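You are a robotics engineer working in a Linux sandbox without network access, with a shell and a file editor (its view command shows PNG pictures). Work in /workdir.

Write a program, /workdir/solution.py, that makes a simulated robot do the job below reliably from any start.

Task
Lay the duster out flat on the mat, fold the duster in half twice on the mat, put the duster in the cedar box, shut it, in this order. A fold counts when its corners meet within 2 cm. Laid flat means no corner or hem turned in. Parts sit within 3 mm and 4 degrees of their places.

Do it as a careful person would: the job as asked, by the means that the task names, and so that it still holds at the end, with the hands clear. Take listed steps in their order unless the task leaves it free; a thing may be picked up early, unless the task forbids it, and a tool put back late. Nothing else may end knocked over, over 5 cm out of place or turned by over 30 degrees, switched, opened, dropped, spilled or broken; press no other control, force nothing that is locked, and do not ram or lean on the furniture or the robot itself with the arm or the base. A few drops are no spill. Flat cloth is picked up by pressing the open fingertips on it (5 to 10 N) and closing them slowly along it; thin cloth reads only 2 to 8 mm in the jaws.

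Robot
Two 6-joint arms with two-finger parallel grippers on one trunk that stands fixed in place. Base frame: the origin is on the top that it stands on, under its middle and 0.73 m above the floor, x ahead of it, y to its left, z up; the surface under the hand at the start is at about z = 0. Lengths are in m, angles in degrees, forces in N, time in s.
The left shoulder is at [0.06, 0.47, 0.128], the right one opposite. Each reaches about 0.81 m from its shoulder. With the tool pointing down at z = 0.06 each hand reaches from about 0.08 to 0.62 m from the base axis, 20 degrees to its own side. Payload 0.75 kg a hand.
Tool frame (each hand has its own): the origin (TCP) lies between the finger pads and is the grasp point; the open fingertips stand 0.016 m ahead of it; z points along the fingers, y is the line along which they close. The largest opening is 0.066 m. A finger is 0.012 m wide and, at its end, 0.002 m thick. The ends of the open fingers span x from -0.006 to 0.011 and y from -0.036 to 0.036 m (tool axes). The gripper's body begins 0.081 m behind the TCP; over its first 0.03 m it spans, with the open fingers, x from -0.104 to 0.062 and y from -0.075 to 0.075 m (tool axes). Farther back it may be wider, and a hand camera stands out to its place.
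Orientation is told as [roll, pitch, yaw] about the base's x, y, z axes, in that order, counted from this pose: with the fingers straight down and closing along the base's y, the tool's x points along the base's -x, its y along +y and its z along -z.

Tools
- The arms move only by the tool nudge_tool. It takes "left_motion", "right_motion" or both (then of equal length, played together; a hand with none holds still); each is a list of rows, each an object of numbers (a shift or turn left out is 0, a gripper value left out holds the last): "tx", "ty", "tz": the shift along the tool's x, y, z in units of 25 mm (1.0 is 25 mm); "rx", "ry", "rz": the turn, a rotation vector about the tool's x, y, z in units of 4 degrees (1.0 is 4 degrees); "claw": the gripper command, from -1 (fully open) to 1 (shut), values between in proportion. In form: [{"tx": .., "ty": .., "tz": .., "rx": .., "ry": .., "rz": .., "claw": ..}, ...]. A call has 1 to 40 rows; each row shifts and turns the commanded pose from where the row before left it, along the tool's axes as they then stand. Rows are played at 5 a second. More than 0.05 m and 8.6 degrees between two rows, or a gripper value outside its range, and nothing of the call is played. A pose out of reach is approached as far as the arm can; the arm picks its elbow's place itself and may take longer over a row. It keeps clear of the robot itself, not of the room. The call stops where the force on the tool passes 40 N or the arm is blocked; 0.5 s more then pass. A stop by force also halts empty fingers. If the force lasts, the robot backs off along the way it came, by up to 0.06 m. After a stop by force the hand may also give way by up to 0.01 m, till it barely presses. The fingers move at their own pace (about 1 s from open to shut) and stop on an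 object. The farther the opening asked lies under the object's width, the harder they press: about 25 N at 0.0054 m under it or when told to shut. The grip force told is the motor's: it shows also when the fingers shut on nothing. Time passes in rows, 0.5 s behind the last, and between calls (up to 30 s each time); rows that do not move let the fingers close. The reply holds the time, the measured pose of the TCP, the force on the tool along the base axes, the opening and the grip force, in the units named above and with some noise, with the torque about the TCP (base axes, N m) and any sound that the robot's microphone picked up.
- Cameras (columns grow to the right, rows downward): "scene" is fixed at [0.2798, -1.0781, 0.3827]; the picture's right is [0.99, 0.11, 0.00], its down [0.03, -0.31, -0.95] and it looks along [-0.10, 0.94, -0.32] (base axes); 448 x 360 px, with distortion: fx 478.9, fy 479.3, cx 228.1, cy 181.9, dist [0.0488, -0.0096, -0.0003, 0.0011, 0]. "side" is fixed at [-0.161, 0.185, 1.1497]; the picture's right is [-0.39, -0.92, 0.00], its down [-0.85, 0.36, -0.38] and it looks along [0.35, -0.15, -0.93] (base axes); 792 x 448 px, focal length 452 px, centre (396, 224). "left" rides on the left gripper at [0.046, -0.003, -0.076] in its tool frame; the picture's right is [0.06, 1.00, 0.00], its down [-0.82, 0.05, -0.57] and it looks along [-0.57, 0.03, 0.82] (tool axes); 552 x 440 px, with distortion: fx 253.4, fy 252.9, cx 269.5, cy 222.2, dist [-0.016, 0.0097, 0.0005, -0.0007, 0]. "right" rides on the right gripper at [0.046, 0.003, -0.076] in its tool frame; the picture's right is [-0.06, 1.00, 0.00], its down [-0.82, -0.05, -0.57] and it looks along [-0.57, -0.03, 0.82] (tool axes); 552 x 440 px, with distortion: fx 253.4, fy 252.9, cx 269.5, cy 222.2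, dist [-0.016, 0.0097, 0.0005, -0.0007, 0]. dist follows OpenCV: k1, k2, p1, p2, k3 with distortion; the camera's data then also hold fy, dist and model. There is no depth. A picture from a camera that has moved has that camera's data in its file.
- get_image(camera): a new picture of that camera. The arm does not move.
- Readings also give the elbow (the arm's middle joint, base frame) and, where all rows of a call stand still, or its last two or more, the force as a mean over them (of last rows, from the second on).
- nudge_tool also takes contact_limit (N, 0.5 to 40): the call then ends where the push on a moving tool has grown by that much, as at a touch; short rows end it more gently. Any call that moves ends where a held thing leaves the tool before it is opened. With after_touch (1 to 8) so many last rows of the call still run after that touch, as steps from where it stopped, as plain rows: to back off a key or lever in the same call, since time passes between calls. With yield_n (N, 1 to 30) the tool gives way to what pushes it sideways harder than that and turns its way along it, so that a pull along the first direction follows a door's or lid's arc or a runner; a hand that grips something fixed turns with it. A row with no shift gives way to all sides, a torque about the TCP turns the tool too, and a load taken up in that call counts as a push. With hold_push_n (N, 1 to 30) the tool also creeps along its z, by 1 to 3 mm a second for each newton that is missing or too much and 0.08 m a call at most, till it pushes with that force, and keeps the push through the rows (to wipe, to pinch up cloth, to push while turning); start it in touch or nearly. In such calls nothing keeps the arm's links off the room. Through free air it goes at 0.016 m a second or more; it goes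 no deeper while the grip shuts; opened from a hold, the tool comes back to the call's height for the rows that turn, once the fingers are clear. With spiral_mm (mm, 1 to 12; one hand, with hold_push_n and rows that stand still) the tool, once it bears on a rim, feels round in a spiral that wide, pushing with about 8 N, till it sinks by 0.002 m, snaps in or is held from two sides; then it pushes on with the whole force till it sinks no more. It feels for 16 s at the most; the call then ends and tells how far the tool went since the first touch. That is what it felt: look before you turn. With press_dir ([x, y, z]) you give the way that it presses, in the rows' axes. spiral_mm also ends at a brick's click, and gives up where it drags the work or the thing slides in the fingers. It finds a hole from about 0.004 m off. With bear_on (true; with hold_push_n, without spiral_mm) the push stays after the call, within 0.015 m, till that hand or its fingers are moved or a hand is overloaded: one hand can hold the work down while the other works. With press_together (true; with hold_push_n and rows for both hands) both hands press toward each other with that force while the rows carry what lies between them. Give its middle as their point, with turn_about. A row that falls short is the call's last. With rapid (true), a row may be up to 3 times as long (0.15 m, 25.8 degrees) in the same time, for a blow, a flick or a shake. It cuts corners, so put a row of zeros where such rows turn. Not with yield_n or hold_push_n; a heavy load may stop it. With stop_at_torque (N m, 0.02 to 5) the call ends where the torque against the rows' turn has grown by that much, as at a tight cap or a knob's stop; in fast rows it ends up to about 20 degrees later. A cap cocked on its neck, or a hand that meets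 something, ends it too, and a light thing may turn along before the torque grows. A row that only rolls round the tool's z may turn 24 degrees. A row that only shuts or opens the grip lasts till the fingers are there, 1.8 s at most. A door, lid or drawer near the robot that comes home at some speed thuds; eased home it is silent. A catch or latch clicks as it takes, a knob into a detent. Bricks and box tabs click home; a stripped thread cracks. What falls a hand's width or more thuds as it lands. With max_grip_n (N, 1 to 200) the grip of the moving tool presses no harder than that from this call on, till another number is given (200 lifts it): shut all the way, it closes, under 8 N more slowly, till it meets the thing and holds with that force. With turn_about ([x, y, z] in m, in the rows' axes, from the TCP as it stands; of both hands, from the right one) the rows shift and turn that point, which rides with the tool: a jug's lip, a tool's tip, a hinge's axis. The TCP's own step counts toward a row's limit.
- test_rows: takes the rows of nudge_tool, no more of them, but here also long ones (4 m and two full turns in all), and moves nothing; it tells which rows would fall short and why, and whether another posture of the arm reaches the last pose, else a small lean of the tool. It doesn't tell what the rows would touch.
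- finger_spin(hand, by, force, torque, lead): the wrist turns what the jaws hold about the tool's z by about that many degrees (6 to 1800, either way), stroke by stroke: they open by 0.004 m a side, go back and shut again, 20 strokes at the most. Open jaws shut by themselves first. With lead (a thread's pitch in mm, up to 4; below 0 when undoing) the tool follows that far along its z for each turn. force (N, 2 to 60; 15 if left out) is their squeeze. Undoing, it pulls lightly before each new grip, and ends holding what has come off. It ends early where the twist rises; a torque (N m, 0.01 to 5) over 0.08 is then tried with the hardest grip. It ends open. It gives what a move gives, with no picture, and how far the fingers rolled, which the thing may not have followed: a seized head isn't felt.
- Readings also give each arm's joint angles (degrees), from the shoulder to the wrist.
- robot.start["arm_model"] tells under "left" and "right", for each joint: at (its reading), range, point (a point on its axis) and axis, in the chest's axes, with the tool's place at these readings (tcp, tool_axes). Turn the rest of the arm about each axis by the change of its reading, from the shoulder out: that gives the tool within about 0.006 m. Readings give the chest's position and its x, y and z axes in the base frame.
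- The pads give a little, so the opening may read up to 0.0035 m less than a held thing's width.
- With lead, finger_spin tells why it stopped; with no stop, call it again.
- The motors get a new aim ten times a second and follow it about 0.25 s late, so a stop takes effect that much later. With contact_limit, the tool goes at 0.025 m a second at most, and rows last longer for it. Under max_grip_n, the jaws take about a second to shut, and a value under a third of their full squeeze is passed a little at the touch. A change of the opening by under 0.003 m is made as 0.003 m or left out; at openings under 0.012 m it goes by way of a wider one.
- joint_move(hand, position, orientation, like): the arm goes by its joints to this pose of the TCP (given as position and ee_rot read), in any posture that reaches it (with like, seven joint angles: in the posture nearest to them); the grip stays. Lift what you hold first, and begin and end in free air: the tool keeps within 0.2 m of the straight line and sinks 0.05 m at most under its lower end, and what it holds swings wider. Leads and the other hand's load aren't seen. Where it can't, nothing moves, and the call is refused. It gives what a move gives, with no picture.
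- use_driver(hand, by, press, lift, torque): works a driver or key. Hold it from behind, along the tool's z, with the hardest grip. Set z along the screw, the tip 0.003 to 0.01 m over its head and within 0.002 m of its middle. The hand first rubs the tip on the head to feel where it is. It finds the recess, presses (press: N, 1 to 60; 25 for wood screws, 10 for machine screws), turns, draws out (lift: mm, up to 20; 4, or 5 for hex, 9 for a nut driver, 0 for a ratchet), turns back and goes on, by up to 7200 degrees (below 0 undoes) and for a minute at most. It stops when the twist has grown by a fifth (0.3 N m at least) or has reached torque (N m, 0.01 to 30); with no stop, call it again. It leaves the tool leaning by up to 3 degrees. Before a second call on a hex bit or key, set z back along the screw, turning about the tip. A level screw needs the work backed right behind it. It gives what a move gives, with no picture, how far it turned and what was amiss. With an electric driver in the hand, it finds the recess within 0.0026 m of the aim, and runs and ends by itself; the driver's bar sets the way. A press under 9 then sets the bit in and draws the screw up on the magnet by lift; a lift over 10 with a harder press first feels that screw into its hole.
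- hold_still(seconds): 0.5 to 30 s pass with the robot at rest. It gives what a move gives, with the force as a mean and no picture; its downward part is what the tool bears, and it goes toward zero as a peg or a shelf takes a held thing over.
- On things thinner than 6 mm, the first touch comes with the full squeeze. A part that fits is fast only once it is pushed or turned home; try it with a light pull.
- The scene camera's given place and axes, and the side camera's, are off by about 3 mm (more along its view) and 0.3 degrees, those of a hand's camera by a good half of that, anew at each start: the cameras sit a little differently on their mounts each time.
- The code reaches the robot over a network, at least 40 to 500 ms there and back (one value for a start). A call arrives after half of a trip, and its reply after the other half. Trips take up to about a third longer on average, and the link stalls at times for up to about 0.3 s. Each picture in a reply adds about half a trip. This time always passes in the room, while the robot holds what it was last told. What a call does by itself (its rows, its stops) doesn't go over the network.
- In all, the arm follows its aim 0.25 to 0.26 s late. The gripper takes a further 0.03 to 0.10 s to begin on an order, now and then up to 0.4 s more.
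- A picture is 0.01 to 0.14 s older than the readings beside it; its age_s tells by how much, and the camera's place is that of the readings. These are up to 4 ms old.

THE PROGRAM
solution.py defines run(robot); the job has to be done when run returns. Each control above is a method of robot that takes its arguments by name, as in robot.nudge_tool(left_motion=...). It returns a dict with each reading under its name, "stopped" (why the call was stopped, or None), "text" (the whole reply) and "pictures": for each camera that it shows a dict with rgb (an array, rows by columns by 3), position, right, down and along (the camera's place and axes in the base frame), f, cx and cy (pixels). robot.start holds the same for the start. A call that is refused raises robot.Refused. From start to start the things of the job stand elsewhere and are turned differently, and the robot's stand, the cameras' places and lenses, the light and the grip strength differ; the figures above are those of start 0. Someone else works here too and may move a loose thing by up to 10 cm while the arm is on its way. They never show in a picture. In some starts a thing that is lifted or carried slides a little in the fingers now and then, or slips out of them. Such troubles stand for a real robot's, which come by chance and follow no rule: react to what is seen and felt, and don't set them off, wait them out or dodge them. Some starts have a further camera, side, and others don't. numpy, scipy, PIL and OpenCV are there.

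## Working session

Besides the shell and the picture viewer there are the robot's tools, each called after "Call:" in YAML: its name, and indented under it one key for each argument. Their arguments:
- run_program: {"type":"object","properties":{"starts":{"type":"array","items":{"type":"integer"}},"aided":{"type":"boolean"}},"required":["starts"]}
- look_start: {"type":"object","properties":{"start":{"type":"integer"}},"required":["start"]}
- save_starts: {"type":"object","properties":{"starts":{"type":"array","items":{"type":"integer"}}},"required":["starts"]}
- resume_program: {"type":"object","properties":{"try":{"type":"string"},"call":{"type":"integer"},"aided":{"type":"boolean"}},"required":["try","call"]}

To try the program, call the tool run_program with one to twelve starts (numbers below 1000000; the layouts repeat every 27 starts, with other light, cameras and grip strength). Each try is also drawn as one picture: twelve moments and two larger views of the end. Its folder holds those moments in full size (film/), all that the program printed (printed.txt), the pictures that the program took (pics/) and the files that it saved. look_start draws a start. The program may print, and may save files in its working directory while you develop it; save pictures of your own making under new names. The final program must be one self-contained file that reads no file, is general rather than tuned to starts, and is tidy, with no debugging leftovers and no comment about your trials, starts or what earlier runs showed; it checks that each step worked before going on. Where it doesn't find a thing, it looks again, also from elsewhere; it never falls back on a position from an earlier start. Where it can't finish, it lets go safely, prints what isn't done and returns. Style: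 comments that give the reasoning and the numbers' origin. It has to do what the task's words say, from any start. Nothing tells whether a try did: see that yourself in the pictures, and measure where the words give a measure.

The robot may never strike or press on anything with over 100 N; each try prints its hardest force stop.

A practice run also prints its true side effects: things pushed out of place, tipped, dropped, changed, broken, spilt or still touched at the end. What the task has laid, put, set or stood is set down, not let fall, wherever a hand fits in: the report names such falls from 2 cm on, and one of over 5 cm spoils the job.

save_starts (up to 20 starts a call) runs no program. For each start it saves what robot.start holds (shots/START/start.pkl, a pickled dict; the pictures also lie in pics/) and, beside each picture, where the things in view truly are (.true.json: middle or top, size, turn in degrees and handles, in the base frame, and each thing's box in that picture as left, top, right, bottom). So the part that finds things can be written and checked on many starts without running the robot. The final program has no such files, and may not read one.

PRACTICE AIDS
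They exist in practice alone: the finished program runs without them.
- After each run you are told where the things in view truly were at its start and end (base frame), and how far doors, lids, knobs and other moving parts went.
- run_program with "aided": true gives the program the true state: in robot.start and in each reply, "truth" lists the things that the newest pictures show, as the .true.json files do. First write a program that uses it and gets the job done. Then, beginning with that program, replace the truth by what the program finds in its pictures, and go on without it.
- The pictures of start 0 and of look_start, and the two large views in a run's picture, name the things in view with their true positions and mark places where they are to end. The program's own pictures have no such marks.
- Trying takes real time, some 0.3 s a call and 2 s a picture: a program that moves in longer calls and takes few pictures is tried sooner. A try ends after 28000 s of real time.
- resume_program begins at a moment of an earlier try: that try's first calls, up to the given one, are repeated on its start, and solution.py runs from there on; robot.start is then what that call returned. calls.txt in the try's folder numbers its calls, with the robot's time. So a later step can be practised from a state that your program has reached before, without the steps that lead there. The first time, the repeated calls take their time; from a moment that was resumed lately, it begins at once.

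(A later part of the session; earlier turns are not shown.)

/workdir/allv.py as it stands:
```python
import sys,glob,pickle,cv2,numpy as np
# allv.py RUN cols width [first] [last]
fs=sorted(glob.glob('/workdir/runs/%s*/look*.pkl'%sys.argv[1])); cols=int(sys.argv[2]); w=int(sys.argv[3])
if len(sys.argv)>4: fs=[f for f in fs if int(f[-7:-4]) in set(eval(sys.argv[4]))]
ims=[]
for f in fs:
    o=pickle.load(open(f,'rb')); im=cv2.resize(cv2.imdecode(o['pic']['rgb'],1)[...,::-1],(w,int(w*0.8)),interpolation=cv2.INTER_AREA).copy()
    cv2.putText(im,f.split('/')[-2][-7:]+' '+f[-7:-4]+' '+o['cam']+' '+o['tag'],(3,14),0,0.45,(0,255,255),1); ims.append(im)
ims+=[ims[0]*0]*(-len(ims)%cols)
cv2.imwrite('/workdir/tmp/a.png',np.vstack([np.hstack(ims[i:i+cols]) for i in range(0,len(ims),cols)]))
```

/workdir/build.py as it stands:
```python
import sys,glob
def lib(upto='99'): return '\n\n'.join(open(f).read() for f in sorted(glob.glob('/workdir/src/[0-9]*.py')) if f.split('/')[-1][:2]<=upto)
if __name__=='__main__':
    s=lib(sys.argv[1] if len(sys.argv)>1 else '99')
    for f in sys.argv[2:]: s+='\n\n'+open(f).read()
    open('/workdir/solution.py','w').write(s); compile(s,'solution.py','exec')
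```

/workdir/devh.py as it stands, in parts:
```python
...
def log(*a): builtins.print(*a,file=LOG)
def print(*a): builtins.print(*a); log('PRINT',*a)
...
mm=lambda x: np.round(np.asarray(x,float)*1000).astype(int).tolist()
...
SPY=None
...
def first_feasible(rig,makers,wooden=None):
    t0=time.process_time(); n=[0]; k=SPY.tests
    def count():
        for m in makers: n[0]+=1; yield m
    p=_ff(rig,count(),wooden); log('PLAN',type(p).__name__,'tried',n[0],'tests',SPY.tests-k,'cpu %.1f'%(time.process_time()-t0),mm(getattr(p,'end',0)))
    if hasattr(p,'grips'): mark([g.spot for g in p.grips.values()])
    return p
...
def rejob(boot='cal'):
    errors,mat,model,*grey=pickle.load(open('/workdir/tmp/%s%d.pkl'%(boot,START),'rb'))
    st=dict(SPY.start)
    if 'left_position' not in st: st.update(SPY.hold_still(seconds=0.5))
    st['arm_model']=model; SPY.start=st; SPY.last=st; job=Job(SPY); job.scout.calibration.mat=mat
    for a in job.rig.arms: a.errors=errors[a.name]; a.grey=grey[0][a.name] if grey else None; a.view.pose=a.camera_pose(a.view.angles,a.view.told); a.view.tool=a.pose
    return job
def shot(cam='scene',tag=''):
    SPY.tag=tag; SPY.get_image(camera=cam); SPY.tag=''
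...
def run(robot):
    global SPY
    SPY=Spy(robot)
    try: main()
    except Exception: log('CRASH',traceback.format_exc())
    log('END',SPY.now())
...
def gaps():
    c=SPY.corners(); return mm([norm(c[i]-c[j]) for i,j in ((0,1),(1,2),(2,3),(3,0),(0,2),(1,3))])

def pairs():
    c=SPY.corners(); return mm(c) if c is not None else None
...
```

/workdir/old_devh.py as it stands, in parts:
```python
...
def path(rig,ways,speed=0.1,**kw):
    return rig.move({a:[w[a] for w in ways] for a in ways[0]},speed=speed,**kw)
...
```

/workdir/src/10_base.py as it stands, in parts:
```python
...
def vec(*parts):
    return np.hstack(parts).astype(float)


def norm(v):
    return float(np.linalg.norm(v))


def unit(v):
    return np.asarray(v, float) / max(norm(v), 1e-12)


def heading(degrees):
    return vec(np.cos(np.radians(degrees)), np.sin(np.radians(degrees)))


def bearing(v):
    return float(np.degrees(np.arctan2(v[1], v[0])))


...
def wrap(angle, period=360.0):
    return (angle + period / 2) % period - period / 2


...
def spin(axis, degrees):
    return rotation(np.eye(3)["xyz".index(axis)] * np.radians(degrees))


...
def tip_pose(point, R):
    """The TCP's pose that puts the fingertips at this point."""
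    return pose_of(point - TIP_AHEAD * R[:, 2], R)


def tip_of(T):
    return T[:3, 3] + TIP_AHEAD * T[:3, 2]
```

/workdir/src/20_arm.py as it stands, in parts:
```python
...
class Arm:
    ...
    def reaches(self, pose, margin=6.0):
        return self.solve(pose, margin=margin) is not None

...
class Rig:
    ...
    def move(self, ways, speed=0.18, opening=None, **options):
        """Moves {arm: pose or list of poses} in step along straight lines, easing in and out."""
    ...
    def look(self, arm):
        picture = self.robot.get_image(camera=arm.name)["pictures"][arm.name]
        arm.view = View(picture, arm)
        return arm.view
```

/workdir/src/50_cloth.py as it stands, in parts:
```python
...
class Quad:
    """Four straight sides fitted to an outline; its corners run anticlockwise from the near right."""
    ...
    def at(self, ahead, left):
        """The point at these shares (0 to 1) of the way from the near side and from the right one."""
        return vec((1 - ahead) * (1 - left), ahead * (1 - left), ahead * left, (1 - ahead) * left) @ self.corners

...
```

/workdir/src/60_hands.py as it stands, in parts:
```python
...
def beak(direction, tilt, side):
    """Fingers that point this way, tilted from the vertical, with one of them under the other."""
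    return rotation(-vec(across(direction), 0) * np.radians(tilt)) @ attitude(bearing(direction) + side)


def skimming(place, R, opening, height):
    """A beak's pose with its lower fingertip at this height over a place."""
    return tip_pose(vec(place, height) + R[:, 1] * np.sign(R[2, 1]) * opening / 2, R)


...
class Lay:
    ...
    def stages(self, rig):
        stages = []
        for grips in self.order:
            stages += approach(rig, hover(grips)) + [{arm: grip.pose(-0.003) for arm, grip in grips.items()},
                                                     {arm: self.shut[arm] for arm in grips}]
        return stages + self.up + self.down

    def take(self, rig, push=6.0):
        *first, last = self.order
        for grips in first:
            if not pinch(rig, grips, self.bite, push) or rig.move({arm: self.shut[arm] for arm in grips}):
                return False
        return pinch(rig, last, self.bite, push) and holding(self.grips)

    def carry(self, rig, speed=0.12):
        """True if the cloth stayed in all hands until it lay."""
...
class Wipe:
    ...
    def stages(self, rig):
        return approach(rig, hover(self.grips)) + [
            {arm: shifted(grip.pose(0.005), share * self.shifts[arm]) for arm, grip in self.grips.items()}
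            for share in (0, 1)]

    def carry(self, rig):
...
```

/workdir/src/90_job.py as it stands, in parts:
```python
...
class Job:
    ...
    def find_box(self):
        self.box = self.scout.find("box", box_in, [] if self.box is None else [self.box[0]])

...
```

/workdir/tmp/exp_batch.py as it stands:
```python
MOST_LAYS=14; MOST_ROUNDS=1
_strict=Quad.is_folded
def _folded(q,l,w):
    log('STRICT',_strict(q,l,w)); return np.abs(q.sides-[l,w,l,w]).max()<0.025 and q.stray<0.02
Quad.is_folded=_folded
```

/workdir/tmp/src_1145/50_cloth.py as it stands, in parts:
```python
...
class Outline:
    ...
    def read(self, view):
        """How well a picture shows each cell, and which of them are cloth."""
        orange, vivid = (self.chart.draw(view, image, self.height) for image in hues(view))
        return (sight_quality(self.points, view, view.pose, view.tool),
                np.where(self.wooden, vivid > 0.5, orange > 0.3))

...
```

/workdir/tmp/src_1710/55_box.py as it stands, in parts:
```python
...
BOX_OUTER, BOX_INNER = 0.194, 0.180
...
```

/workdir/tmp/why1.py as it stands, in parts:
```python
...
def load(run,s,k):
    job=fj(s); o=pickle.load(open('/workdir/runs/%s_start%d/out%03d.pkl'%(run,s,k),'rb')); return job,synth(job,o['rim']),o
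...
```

View /workdir/tmp/a.png

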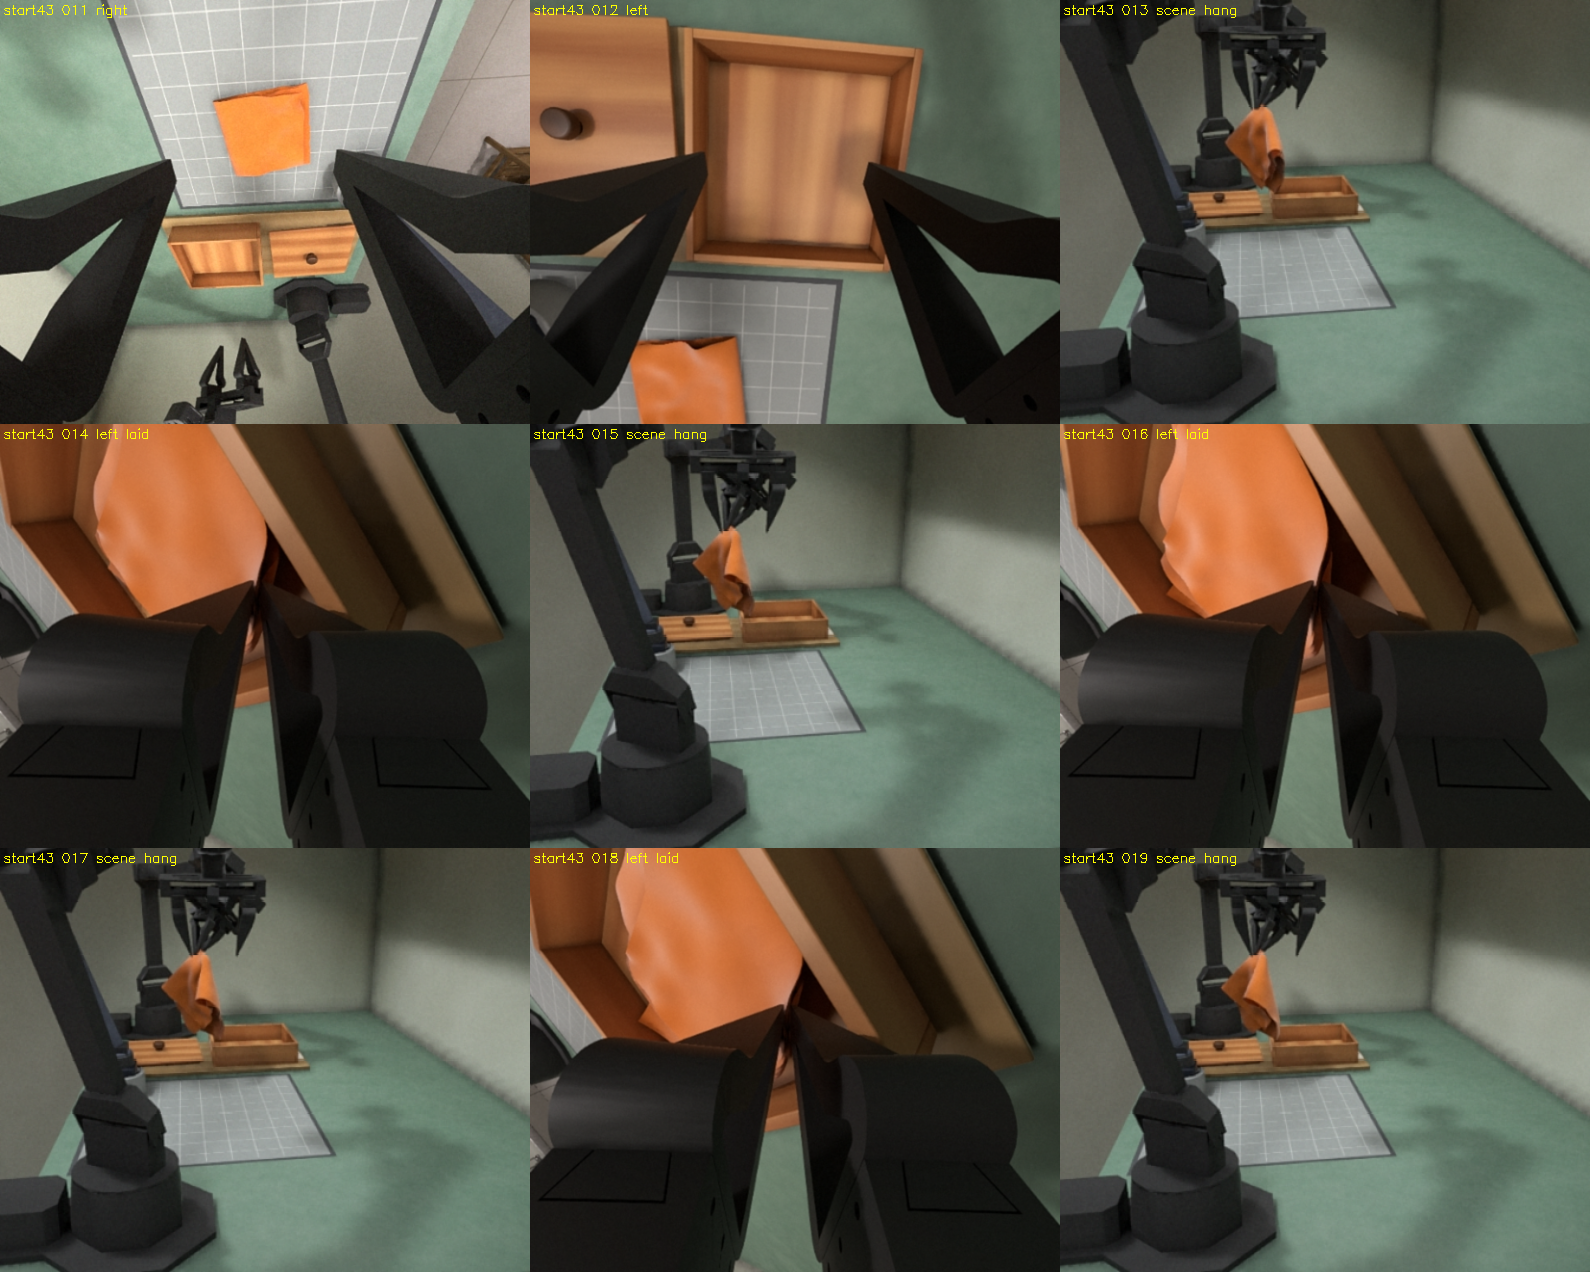

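```bash
cd /workdir && cat > tmp/exp_drag.py <<'EOF'
class Drag(Stow):
    def __init__(self, arm, packet, box, side, mode, depth=0.025, skew=0):
        self.arm=arm; middle,yaw=box
        edge={'D':packet.at(1,1),'E':packet.at(1,0.5),'F':packet.at(0.5,1)}[mode]
        out=unit(edge-packet.middle); L=norm(edge-packet.middle)
        self.run=[edge+0.012*out,edge-depth*out]
        self.R=beak(heading(bearing(-out)+skew),45,side)
        self.before={arm:skimming(self.run[0],self.R,self.OPENING,0.012)}
        held=self.run[1]
        if mode=='D':
            d=heading(45+wrap(yaw,90)); pts=[held,held+vec(0.005,0.02),middle-0.11*d+vec(0.01,-0.04),middle-0.06*d,middle+(L-depth+0.008)*d]
        else:
            d=heading(90+wrap(yaw,90))
            pts=[held]+([held+0.035*out,vec(middle[0]-0.005,held[1]+0.04)] if mode=='E' else [])+[middle-0.19*d,middle+(L-depth+0.005)*d]
        pts=np.array(pts); s=np.r_[0,np.cumsum(np.linalg.norm(np.diff(pts,axis=0),axis=1))]
        P=np.stack([np.interp(np.linspace(0,s[-1],80),s,pts[:,k]) for k in (0,1)],1)
        c=packet.middle.copy(); arm_len=L-depth+0.015; self.way=[]
        inside=BOX_INNER/2-np.abs((P-middle)@spin('z',yaw)[:2,:2]).max(-1)
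        wall=np.argmax(inside>-0.004); S=np.linspace(0,s[-1],80); S=S-S[wall]
        for i,p in enumerate(P):
            u=unit(c-p); c=p+u*arm_len
            z=np.interp(S[i],(S[0],-0.1,-0.025,0.02,0.07),(0.025,0.03,0.078,0.078,0.04))
            tilt=np.interp(S[i],(-0.1,0),(42,35))
            if i%5==4 or i==0: self.way.append(tip_pose(vec(p,z),beak(heading(bearing(u)+skew*max(0,1-i/20)),tilt,side)))
def drag_test(job,q,mode,depth=0.025,skews=(0,20,35),speed=0.08):
    rig=job.rig; arm=rig.left; SPY.kind='box'; job.find_box()
    p=first_feasible(rig,(lambda: Drag(arm,q,job.box,side,mode,depth,skew) for skew in skews for side in (90,-90)))
    log('BEFORE',gaps(),pairs())
    ok=p.take(rig); shot('left','held'); log('HELD',gaps(),pairs())
    if not ok: return
    way=p.way
    for a,b in ((0,5),(5,9),(9,12),(12,15)):
        rig.move({arm:way[a:b]},speed=speed); shot('scene','way'); log('WAY',arm.width,mm(arm.tip),gaps(),pairs())
    p.way=way[15:]; p.carry(rig); job.find_box(); log('RELEASED',gaps(),pairs())
EOF
cat > tmp/mk.sh <<'EOF'
#!/bin/bash
# mk.sh lib.py 'body of main'
cd /workdir; cat tmp/exp_batch.py $1 > exp.py
cat >> exp.py <<EOT
def main():
    job=rejob(); job.last_seen=vec(0.18,-0.1); SPY.kind='F2'
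    q=Quad(job.look(0.12,0.005))
    $2
EOT
python3 build.py 99 devh.py exp.py
EOF
chmod +x tmp/mk.sh; tmp/mk.sh tmp/exp_drag.py "drag_test(job,q,'E')"; cat offrig.py | head -40; sed -n 1,25p tmp/why1.py
```

```text
from off import *
np.set_printoptions(legacy='1.25')
mm=lambda x: np.round(np.asarray(x,float)*1000).astype(int).tolist()
class Fake:
    class Refused(Exception): pass
    def __init__(s,n): s.start=pickle.load(open('/workdir/shots/%d/start.pkl'%n,'rb'))
    def get_image(s,camera): return s.start
    def test_rows(s,**k): return dict(text='')
def fakejob(n=19):
    job=Job(Fake(n)); errors,mat,model,grey=pickle.load(open('/workdir/tmp/cal%d.pkl'%n,'rb')); job.scout.calibration.mat=mat
    for a in job.rig.arms:
        a.errors=errors[a.name]; a.command_angles=a.angles=a.solve(resting_pose(a)); a.command=a.read_pose=a.chain(a.angles)[0]
    return job
def synth(job,poly):
    poly=np.array(poly,float); o=Outline(poly.mean(0),0.003,job.scout.wooden); m=np.zeros(o.orange.shape,np.uint8)
    cv2.fillPoly(m,[np.round((poly-o.chart.origin)/o.CELL)[:,::-1].astype(np.int32)],1); o.mask=m>0; o.looks=[]; return o.close()
def rect(c,a,b,t=0): return [c+spin('z',t)[:2,:2]@vec(x*a/2,y*b/2) for x,y in((-1,-1),(1,-1),(1,1),(-1,1))]
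def desc(p):
    if p is None: return 'NONE'
    return str([(a.name[0],mm(g.spot),round(wrap(bearing(g.R[:,1])-90)),round(np.degrees(np.arccos(min(1,-g.R[2,2]))))) for a,g in p.grips.items()])+' '+str(mm(getattr(p,'start',0)))+str(mm(getattr(p,'end',0)))
def why(job,makers,most=8):
    rig=job.rig
    for make in itertools.islice(makers,most):
        try: p=make(); st=p.stages(rig)
        except Trouble as t: print('  trouble',t); continue
        bad=[(i,a.name[0],mm(tip_of(T))) for i,s in enumerate(st) for a,T in s.items() if not a.reaches(T,1.0)]
        pair={a:a.aim for a in rig.arms}; g=[]
        for s in st: pair={**pair,**s}; g.append(hands_gap(*pair.values()))
        print(' ',desc(p),'clear',clears(st,job.scout.wooden),'unreach',bad,'gaps',mm(g))
import sys; sys.path.insert(0,'/workdir')
from offrig import *
import offrig
def fj(n):
    job=Job(Fake(n if n<40 else n-27)); errors,mat,model,grey=pickle.load(open('/workdir/tmp/cal%d.pkl'%n,'rb')); job.scout.calibration.mat=mat
    st=dict(job.rig.robot.start); st['arm_model']=model
    for a in job.rig.arms:
        a.__init__(a.name,st)
        a.errors=errors[a.name]; a.command_angles=a.angles=a.solve(resting_pose(a)); a.command=a.read_pose=a.chain(a.angles)[0]
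    return job
def load(run,s,k):
    job=fj(s); o=pickle.load(open('/workdir/runs/%s_start%d/out%03d.pkl'%(run,s,k),'rb')); return job,synth(job,o['rim']),o
if __name__=='__main__':
  for s,k in((38,4),(38,6),(38,12),(40,3),(40,5),(41,5)):
    job,o,_=load('084',s,k)
    for d,a,b in o.hems()[:3]:
        way=bearing(o.rim[b]-o.rim[a])
        if abs(wrap(way+135))<30:
            print(s,k,round(d,1),mm(o.rim[a]),mm(o.rim[b])); why(job,lays_by_a_hem(job.rig,o,job.place,a,b,False,False),14); break
```

```bash
cd /workdir && python3 build.py && cat > tmp/why3.py <<'EOF'
import sys; sys.path.insert(0,'/workdir'); sys.path.insert(0,'/workdir/tmp')
from why1 import *
exec(open('/workdir/tmp/exp_drag.py').read())
job,o,_=load('085',43,2); q=Quad(o); box=(vec(0.2927,0.2003),-0.5); rig=job.rig; arm=rig.left
for mode in 'DEF':
  for skew in (0,20,35):
    for side in (90,-90):
        p=Drag(arm,q,box,side,mode,0.025,skew)
        try: st=p.stages(rig)
        except Trouble as t: print(mode,skew,side,t); continue
        bad=[(i,mm(tip_of(T))) for i,s in enumerate(st) for a,T in s.items() if not a.reaches(T,1.0)]
        print(mode,skew,side,bad)
  print([(mm(tip_of(T)),round(bearing(T[:3,2]))) for T in p.way])
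EOF
python3 tmp/why3.py; tmp/mk.sh tmp/exp_drag.py "drag_test(job,q,'E')"
```

```text
D 0 90 []
D 0 -90 [(4, [232, -12, 26]), (5, [219, -30, 25]), (6, [223, -14, 27]), (7, [224, 8, 30]), (8, [224, 29, 42]), (9, [224, 50, 56]), (10, [224, 72, 69]), (12, [234, 113, 78]), (13, [241, 133, 74]), (14, [248, 153, 57]), (15, [261, 170, 41]), (16, [277, 184, 40]), (17, [292, 199, 40]), (18, [307, 214, 40]), (19, [322, 229, 40]), (20, [338, 244, 40])]
D 20 90 []
D 20 -90 [(4, [236, -14, 26]), (5, [219, -30, 25]), (6, [223, -14, 27]), (7, [224, 8, 30]), (8, [224, 29, 42]), (9, [224, 50, 56]), (10, [224, 72, 69]), (12, [234, 113, 78]), (13, [241, 133, 74]), (14, [248, 153, 57]), (15, [261, 170, 41]), (16, [277, 184, 40]), (17, [292, 199, 40]), (18, [307, 214, 40]), (19, [322, 229, 40]), (20, [338, 244, 40])]
D 35 90 []
D 35 -90 [(4, [240, -14, 26]), (6, [223, -14, 27]), (7, [224, 8, 30]), (8, [224, 29, 42]), (9, [224, 50, 56]), (10, [224, 72, 69]), (12, [234, 113, 78]), (13, [241, 133, 74]), (14, [248, 153, 57]), (15, [261, 170, 41]), (16, [277, 184, 40]), (17, [292, 199, 40]), (18, [307, 214, 40]), (19, [322, 229, 40]), (20, [338, 244, 40])]
[([219, -30, 25], -90), ([223, -14, 27], -94), ([224, 8, 30], -97), ([224, 29, 42], -100), ([224, 50, 56], -105), ([224, 72, 69], -103), ([227, 93, 78], -103), ([234, 113, 78], -104), ([241, 133, 74], -105), ([248, 153, 57], -106), ([261, 170, 41], -110), ([277, 184, 40], -115), ([292, 199, 40], -120), ([307, 214, 40], -123), ([322, 229, 40], -125), ([338, 244, 40], -127), ([353, 259, 40], -129)]
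E 0 90 [(4, [240, -82, 26]), (5, [217, -86, 25]), (6, [236, -83, 26]), (7, [258, -74, 27])]
E 0 -90 [(4, [240, -82, 26]), (5, [217, -86, 25]), (6, [236, -83, 26]), (7, [258, -74, 27]), (9, [288, -39, 28]), (10, [290, -15, 29]), (11, [291, 9, 30]), (12, [291, 33, 45]), (13, [291, 57, 60]), (14, [292, 81, 76]), (17, [292, 153, 60]), (18, [292, 177, 42]), (19, [293, 201, 40]), (20, [293, 225, 40]), (21, [293, 249, 40])]
E 20 90 []
E 20 -90 [(4, [241, -87, 26]), (5, [217, -86, 25]), (6, [236, -83, 26]), (7, [258, -74, 27]), (8, [275, -58, 27]), (9, [288, -39, 28]), (10, [290, -15, 29]), (11, [291, 9, 30]), (12, [291, 33, 45]), (13, [291, 57, 60]), (14, [292, 81, 76]), (17, [292, 153, 60]), (18, [292, 177, 42]), (19, [293, 201, 40]), (20, [293, 225, 40]), (21, [293, 249, 40])]
E 35 90 []
E 35 -90 [(4, [244, -90, 26]), (5, [217, -86, 25]), (6, [236, -83, 26]), (7, [258, -74, 27]), (8, [275, -58, 27]), (9, [288, -39, 28]), (10, [290, -15, 29]), (11, [291, 9, 30]), (12, [291, 33, 45]), (13, [291, 57, 60]), (14, [292, 81, 76]), (17, [292, 153, 60]), (18, [292, 177, 42]), (19, [293, 201, 40]), (20, [293, 225, 40]), (21, [293, 249, 40])]
[([217, -86, 25], -136), ([236, -83, 26], -143), ([258, -74, 27], -148), ([275, -58, 27], -147), ([288, -39, 28], -145), ([290, -15, 29], -131), ([291, 9, 30], -119), ([291, 33, 45], -110), ([291, 57, 60], -104), ([292, 81, 76], -99), ([292, 105, 78], -96), ([292, 129, 78], -95), ([292, 153, 60], -93), ([292, 177, 42], -92), ([293, 201, 40], -92), ([293, 225, 40], -91), ([293, 249, 40], -91)]
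F 0 90 []
F 0 -90 [(4, [167, -25, 26]), (6, [186, -40, 26]), (7, [208, -30, 27]), (8, [229, -19, 28]), (9, [251, -9, 28]), (10, [272, 1, 29]), (11, [291, 13, 33]), (12, [291, 37, 48]), (13, [291, 60, 64]), (14, [292, 84, 78]), (15, [292, 108, 78]), (16, [292, 131, 75]), (17, [292, 155, 57]), (18, [293, 179, 40]), (19, [293, 203, 40]), (20, [293, 226, 40]), (21, [293, 250, 40])]
F 20 90 [(4, [171, -24, 26])]
F 20 -90 [(7, [208, -30, 27]), (8, [229, -19, 28]), (9, [251, -9, 28]), (10, [272, 1, 29]), (11, [291, 13, 33]), (12, [291, 37, 48]), (13, [291, 60, 64]), (14, [292, 84, 78]), (15, [292, 108, 78]), (16, [292, 131, 75]), (17, [292, 155, 57]), (18, [293, 179, 40]), (19, [293, 203, 40]), (20, [293, 226, 40]), (21, [293, 250, 40])]
F 35 90 [(4, [175, -22, 26]), (5, [169, -48, 25])]
F 35 -90 [(7, [208, -30, 27]), (8, [229, -19, 28]), (9, [251, -9, 28]), (10, [272, 1, 29]), (11, [291, 13, 33]), (12, [291, 37, 48]), (13, [291, 60, 64]), (14, [292, 84, 78]), (15, [292, 108, 78]), (16, [292, 131, 75]), (17, [292, 155, 57]), (18, [293, 179, 40]), (19, [293, 203, 40]), (20, [293, 226, 40]), (21, [293, 250, 40])]
[([169, -48, 25], -49), ([186, -40, 26], -71), ([208, -30, 27], -96), ([229, -19, 28], -117), ([251, -9, 28], -134), ([272, 1, 29], -142), ([291, 13, 33], -143), ([291, 37, 48], -128), ([291, 60, 64], -116), ([292, 84, 78], -108), ([292, 108, 78], -103), ([292, 131, 75], -99), ([292, 155, 57], -96), ([293, 179, 40], -94), ([293, 203, 40], -93), ([293, 226, 40], -92), ([293, 250, 40], -92)]
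```

```bash
cd /workdir && tmp/mk.sh tmp/exp_drag.py "drag_test(job,q,'E',0.028)"
```

```text
(no output)
```

Call:
resume_program:
  try: "085_start43"
  call: 47
  aided: true

```text
start 43: the program ran to its end; ended at 74 s after 8 calls; force stops 1, the hardest at 40 N; side effects: none; picture: runs/086_start43/film.png
truly, at the start (base frame, m): duster middle [0.342, -0.458, 0.015], its own corners [[0.375, -0.571, 0.02], [0.308, -0.536, 0.023], [0.301, -0.324, 0.002], [0.433, -0.457, 0.003]], 33% lying open; mat top [0.158, -0.131, 0.0], turned 90.0 degrees; duster box top [0.288, 0.204, 0.017], turned -180.0 degrees; cedar lid middle [0.07, 0.223, 0.027], turned -177.0 degrees; cedar box middle [0.288, 0.204, 0.035], turned -90.0 degrees; cedar box job board middle [0.183, 0.204, 0.006], turned -90.0 degrees
truly, at the end (base frame, m): duster middle [0.343, -0.455, 0.014], its own corners [[0.373, -0.572, 0.022], [0.303, -0.534, 0.018], [0.292, -0.341, 0.034], [0.434, -0.457, 0.003]], 32% lying open; mat top [0.158, -0.131, 0.0], turned 90.0 degrees; duster box top [0.288, 0.204, 0.017], turned -180.0 degrees; cedar lid middle [0.07, 0.223, 0.027], turned -177.0 degrees; cedar box middle [0.288, 0.204, 0.035], turned -90.0 degrees
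```

```bash
cd /workdir; d=$(ls -d runs/* | tail -1); echo $d; grep -v "^ #" $d/log.txt | cut -c1-330; python3 allv.py ${d#runs/} 4 400 "range(3,12)"
```

```text
runs/086_start43
CRASH Traceback (most recent call last):
  File "solution.py", line 2164, in run
    try: main()
         ~~~~^^
  File "solution.py", line 2248, in main
    q=Quad(job.look(0.12,0.005))
           ~~~~~~~~^^^^^^^^^^^^
  File "solution.py", line 1806, in look
    outline = self.scout.duster(self.last_seen, radius, height)
  File "solution.py", line 1104, in duster
    view = self.view_of(wanted)
  File "solution.py", line 1081, in view_of
    view = self.look_from(arm, pose)
  File "solution.py", line 992, in look_from
    rig.travel(goals)
    ~~~~~~~~~~^^^^^^^
  File "solution.py", line 333, in travel
    raise Trouble(f"a hand was stopped on its way: {stopped}")
<run_path>.Trouble: a hand was stopped on its way: stopped in row 25 (left hand): the force on the tool passed its limit at 40 N (the readings are from after the stop); the commanded pose is now the measured one

END t74 #8
```

```bash
cd /workdir && sed -n '216,228p' runs/085_start43/calls.txt | cut -c1-150; wc -l runs/085_start43/calls.txt
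```

```text
216 339.7 s nudge_tool
217 341.3 s nudge_tool
218 341.7 s test_rows
219 341.8 s test_rows
220 346.6 s nudge_tool
221 346.7 s get_image
222 347.1 s test_rows
223 349.3 s nudge_tool
224 349.4 s get_image
225 350.4 s test_rows
226 353.9 s nudge_tool
227 354.9 s nudge_tool
228 356.1 s nudge_tool
262 runs/085_start43/calls.txt
```

Call:
resume_program:
  try: "085_start43"
  call: 221
  aided: true

```text
start 43: the program ran to its end; ended at 367 s after 18 calls; force stops 0; side effects: none; picture: runs/087_start43/film.png
truly, at the start (base frame, m): duster middle [0.342, -0.458, 0.015], its own corners [[0.375, -0.571, 0.02], [0.308, -0.536, 0.023], [0.301, -0.324, 0.002], [0.433, -0.457, 0.003]], 33% lying open; mat top [0.158, -0.131, 0.0], turned 90.0 degrees; duster box top [0.288, 0.204, 0.017], turned -180.0 degrees; cedar lid middle [0.07, 0.223, 0.027], turned -177.0 degrees; cedar box middle [0.288, 0.204, 0.035], turned -90.0 degrees; cedar box job board middle [0.183, 0.204, 0.006], turned -90.0 degrees
truly, at the end (base frame, m): duster middle [0.142, -0.103, 0.004], its own corners [[0.088, -0.178, 0.003], [0.088, -0.178, 0.001], [0.09, -0.169, 0.009], [0.09, -0.176, 0.005]], 27% lying open; mat top [0.158, -0.131, 0.0], turned 90.0 degrees; duster box top [0.288, 0.204, 0.017], turned -180.0 degrees; cedar lid middle [0.07, 0.223, 0.027], turned -177.0 degrees; cedar box middle [0.288, 0.204, 0.035], turned -90.0 degrees; cedar box job board middle [0.183, 0.204, 0.006], turned -90.0 degrees
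```

```bash
cd /workdir; d=$(ls -d runs/* | tail -1); echo $d; grep -v "^ #" $d/log.txt | cut -c1-330; python3 allv.py ${d#runs/} 4 400 "range(3,12)"
```

```text
runs/087_start43
QUAD 1 F2 t349 #5 open 0.26 mid [174, -92] sides [138, 141, 136, 134] diag [196, 192] blunt [4, 3, 7, 2] tip [117, 112, 124, 105] stray 4 true sides [0, 9, 7, 3] diag [9, 3] open 0.27 top 0.02 z[3, 9, 9, 9] GAPS [2, 12, 8, 3, 11, 5] [[114, -168, 3], [114, -168, 1], [116, -159, 9], [116, -166, 5]]
FOUND box [293.  200.3] [-0.5143] (array([293. , 200.3,  35. ]), -90.0, 0) t352 #9
PLAN Drag tried 3 tests 1 cpu 0.3 0
BEFORE [2, 12, 8, 3, 11, 5] [[114, -168, 3], [114, -168, 1], [116, -159, 9], [116, -166, 5]]
ACT beak False 0.0199 [27, 17, 28] t367 #17
HELD [2, 12, 8, 3, 11, 5] [[90, -180, 3], [90, -180, 1], [92, -171, 9], [92, -178, 5]]
END t367 #18
```

View /workdir/tmp/a.png

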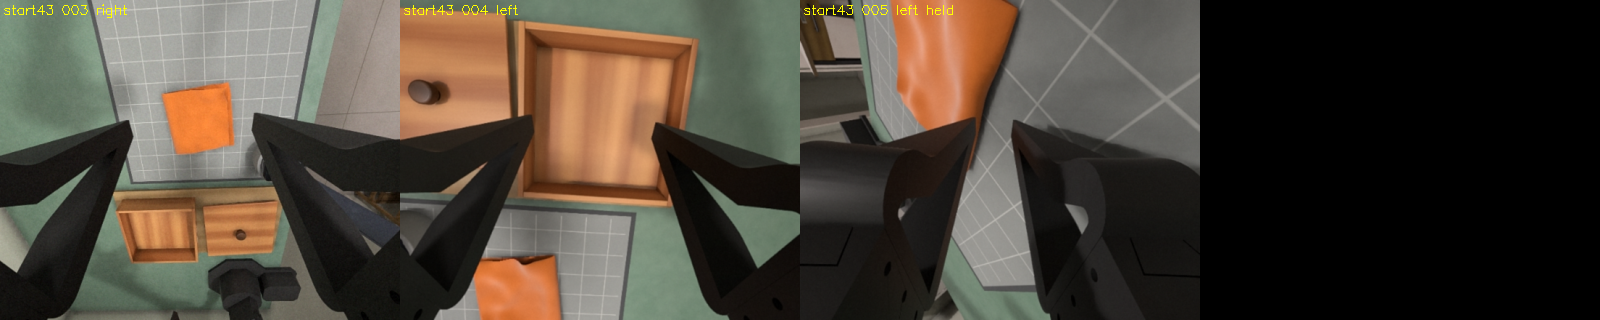

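```bash
cd /workdir && tmp/mk.sh tmp/exp_drag.py "drag_test(job,q,'D',0.025)"
```

```text
(no output)
```

Call:
resume_program:
  try: "085_start43"
  call: 221
  aided: true

```text
start 43: the program ran to its end; ended at 403 s after 54 calls; force stops 0; side effects: none; picture: runs/088_start43/film.png
truly, at the start (base frame, m): duster middle [0.342, -0.458, 0.015], its own corners [[0.375, -0.571, 0.02], [0.308, -0.536, 0.023], [0.301, -0.324, 0.002], [0.433, -0.457, 0.003]], 33% lying open; mat top [0.158, -0.131, 0.0], turned 90.0 degrees; duster box top [0.288, 0.204, 0.017], turned -180.0 degrees; cedar lid middle [0.07, 0.223, 0.027], turned -177.0 degrees; cedar box middle [0.288, 0.204, 0.035], turned -90.0 degrees; cedar box job board middle [0.183, 0.204, 0.006], turned -90.0 degrees
truly, at the end (base frame, m): duster middle [0.303, 0.177, 0.015], its own corners [[0.248, 0.101, 0.014], [0.247, 0.099, 0.012], [0.257, 0.109, 0.02], [0.249, 0.107, 0.015]], 27% lying open; mat top [0.158, -0.131, 0.0], turned 90.0 degrees; duster box top [0.361, 0.361, 0.014], turned 177.0 degrees; cedar lid middle [0.07, 0.223, 0.027], turned -177.0 degrees; cedar box middle [0.361, 0.362, 0.032], turned -93.0 degrees; cedar box job board middle [0.183, 0.204, 0.006], turned -90.0 degrees
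```

```bash
cd /workdir; d=$(ls -d runs/* | tail -1); echo $d; grep -v "^ #" $d/log.txt | cut -c1-330; python3 allv.py ${d#runs/} 3 530 "range(5,12)"
```

```text
runs/088_start43
QUAD 1 F2 t349 #5 open 0.26 mid [174, -92] sides [139, 141, 136, 134] diag [196, 192] blunt [4, 3, 6, 2] tip [116, 116, 116, 106] stray 4 true sides [0, 9, 7, 3] diag [9, 3] open 0.27 top 0.02 z[3, 9, 9, 9] GAPS [2, 12, 8, 3, 11, 5] [[114, -168, 3], [114, -168, 1], [116, -159, 9], [116, -166, 5]]
FOUND box [292.8 200.4] [-0.4978] (array([293. , 200.3,  35. ]), -90.0, 0) t352 #9
PLAN Drag tried 1 tests 1 cpu 0.1 0
BEFORE [2, 12, 8, 3, 11, 5] [[114, -168, 3], [114, -168, 1], [116, -159, 9], [116, -166, 5]]
ACT beak True 0.0029 [-2, -5, 12] t363 #15
HELD [2, 14, 10, 4, 13, 5] [[106, -171, 3], [106, -171, 1], [111, -160, 9], [109, -169, 5]]
WAY 0.0029 [224, 48, 48] [2, 15, 11, 4, 14, 5] [[169, -105, 3], [169, -105, 1], [170, -92, 9], [170, -102, 5]]
WAY 0.0029 [241, 132, 75] [2, 15, 10, 4, 14, 5] [[209, -13, 3], [209, -13, 1], [207, 0, 8], [209, -9, 4]]
WAY 0.003 [263, 164, 61] [2, 16, 11, 4, 15, 5] [[212, 9, 3], [212, 9, 1], [213, 23, 8], [213, 13, 4]]
WAY 0.0021 [317, 209, 61] [3, 17, 9, 5, 14, 8] [[229, 73, 14], [229, 71, 12], [234, 85, 20], [231, 78, 15]]
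CRASH Traceback (most recent call last):
  File "solution.py", line 2164, in run
    try: main()
         ~~~~^^
  File "solution.py", line 2249, in main
    drag_test(job,q,'D',0.025)
    ~~~~~~~~~^^^^^^^^^^^^^^^^^
  File "solution.py", line 2245, in drag_test
    p.way=way[15:]; p.carry(rig); job.find_box(); log('RELEASED',gaps(),pairs())
                                  ~~~~~~~~~~~~^^
  File "solution.py", line 1811, in find_box
    self.box = self.scout.find("box", box_in, [] if self.box is None else [self.box[0]])
               ~~~~~~~~~~~~~~~^^^^^^^^^^^^^^^^^^^^^^^^^^^^^^^^^^^^^^^^^^^^^^^^^^^^^^^^^^
  File "solution.py", line 2086, in <lambda>
    old=getattr(owner,name); setattr(owner,name,lambda *a,**k: f(old,*a,**k)); return f
                                                               ~^^^^^^^^^^^^
  File "solution.py", line 2142, in _
    f=old(s,name,*a); t=SPY.truth.get('cedar '+name); log('FOUND',name,np.round(f[0]*1000,1),np.round(f[1:],4),(np.round(SPY.mine(t['centre'])*1000,1),t['yaw'],t['tilt']) if t else '',SPY.now()); return f
  File "solution.py", line 1065, in find
    raise Trouble(f"the {name} is not in sight")
<run_path>.Trouble: the box is not in sight

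END t403 #54
```

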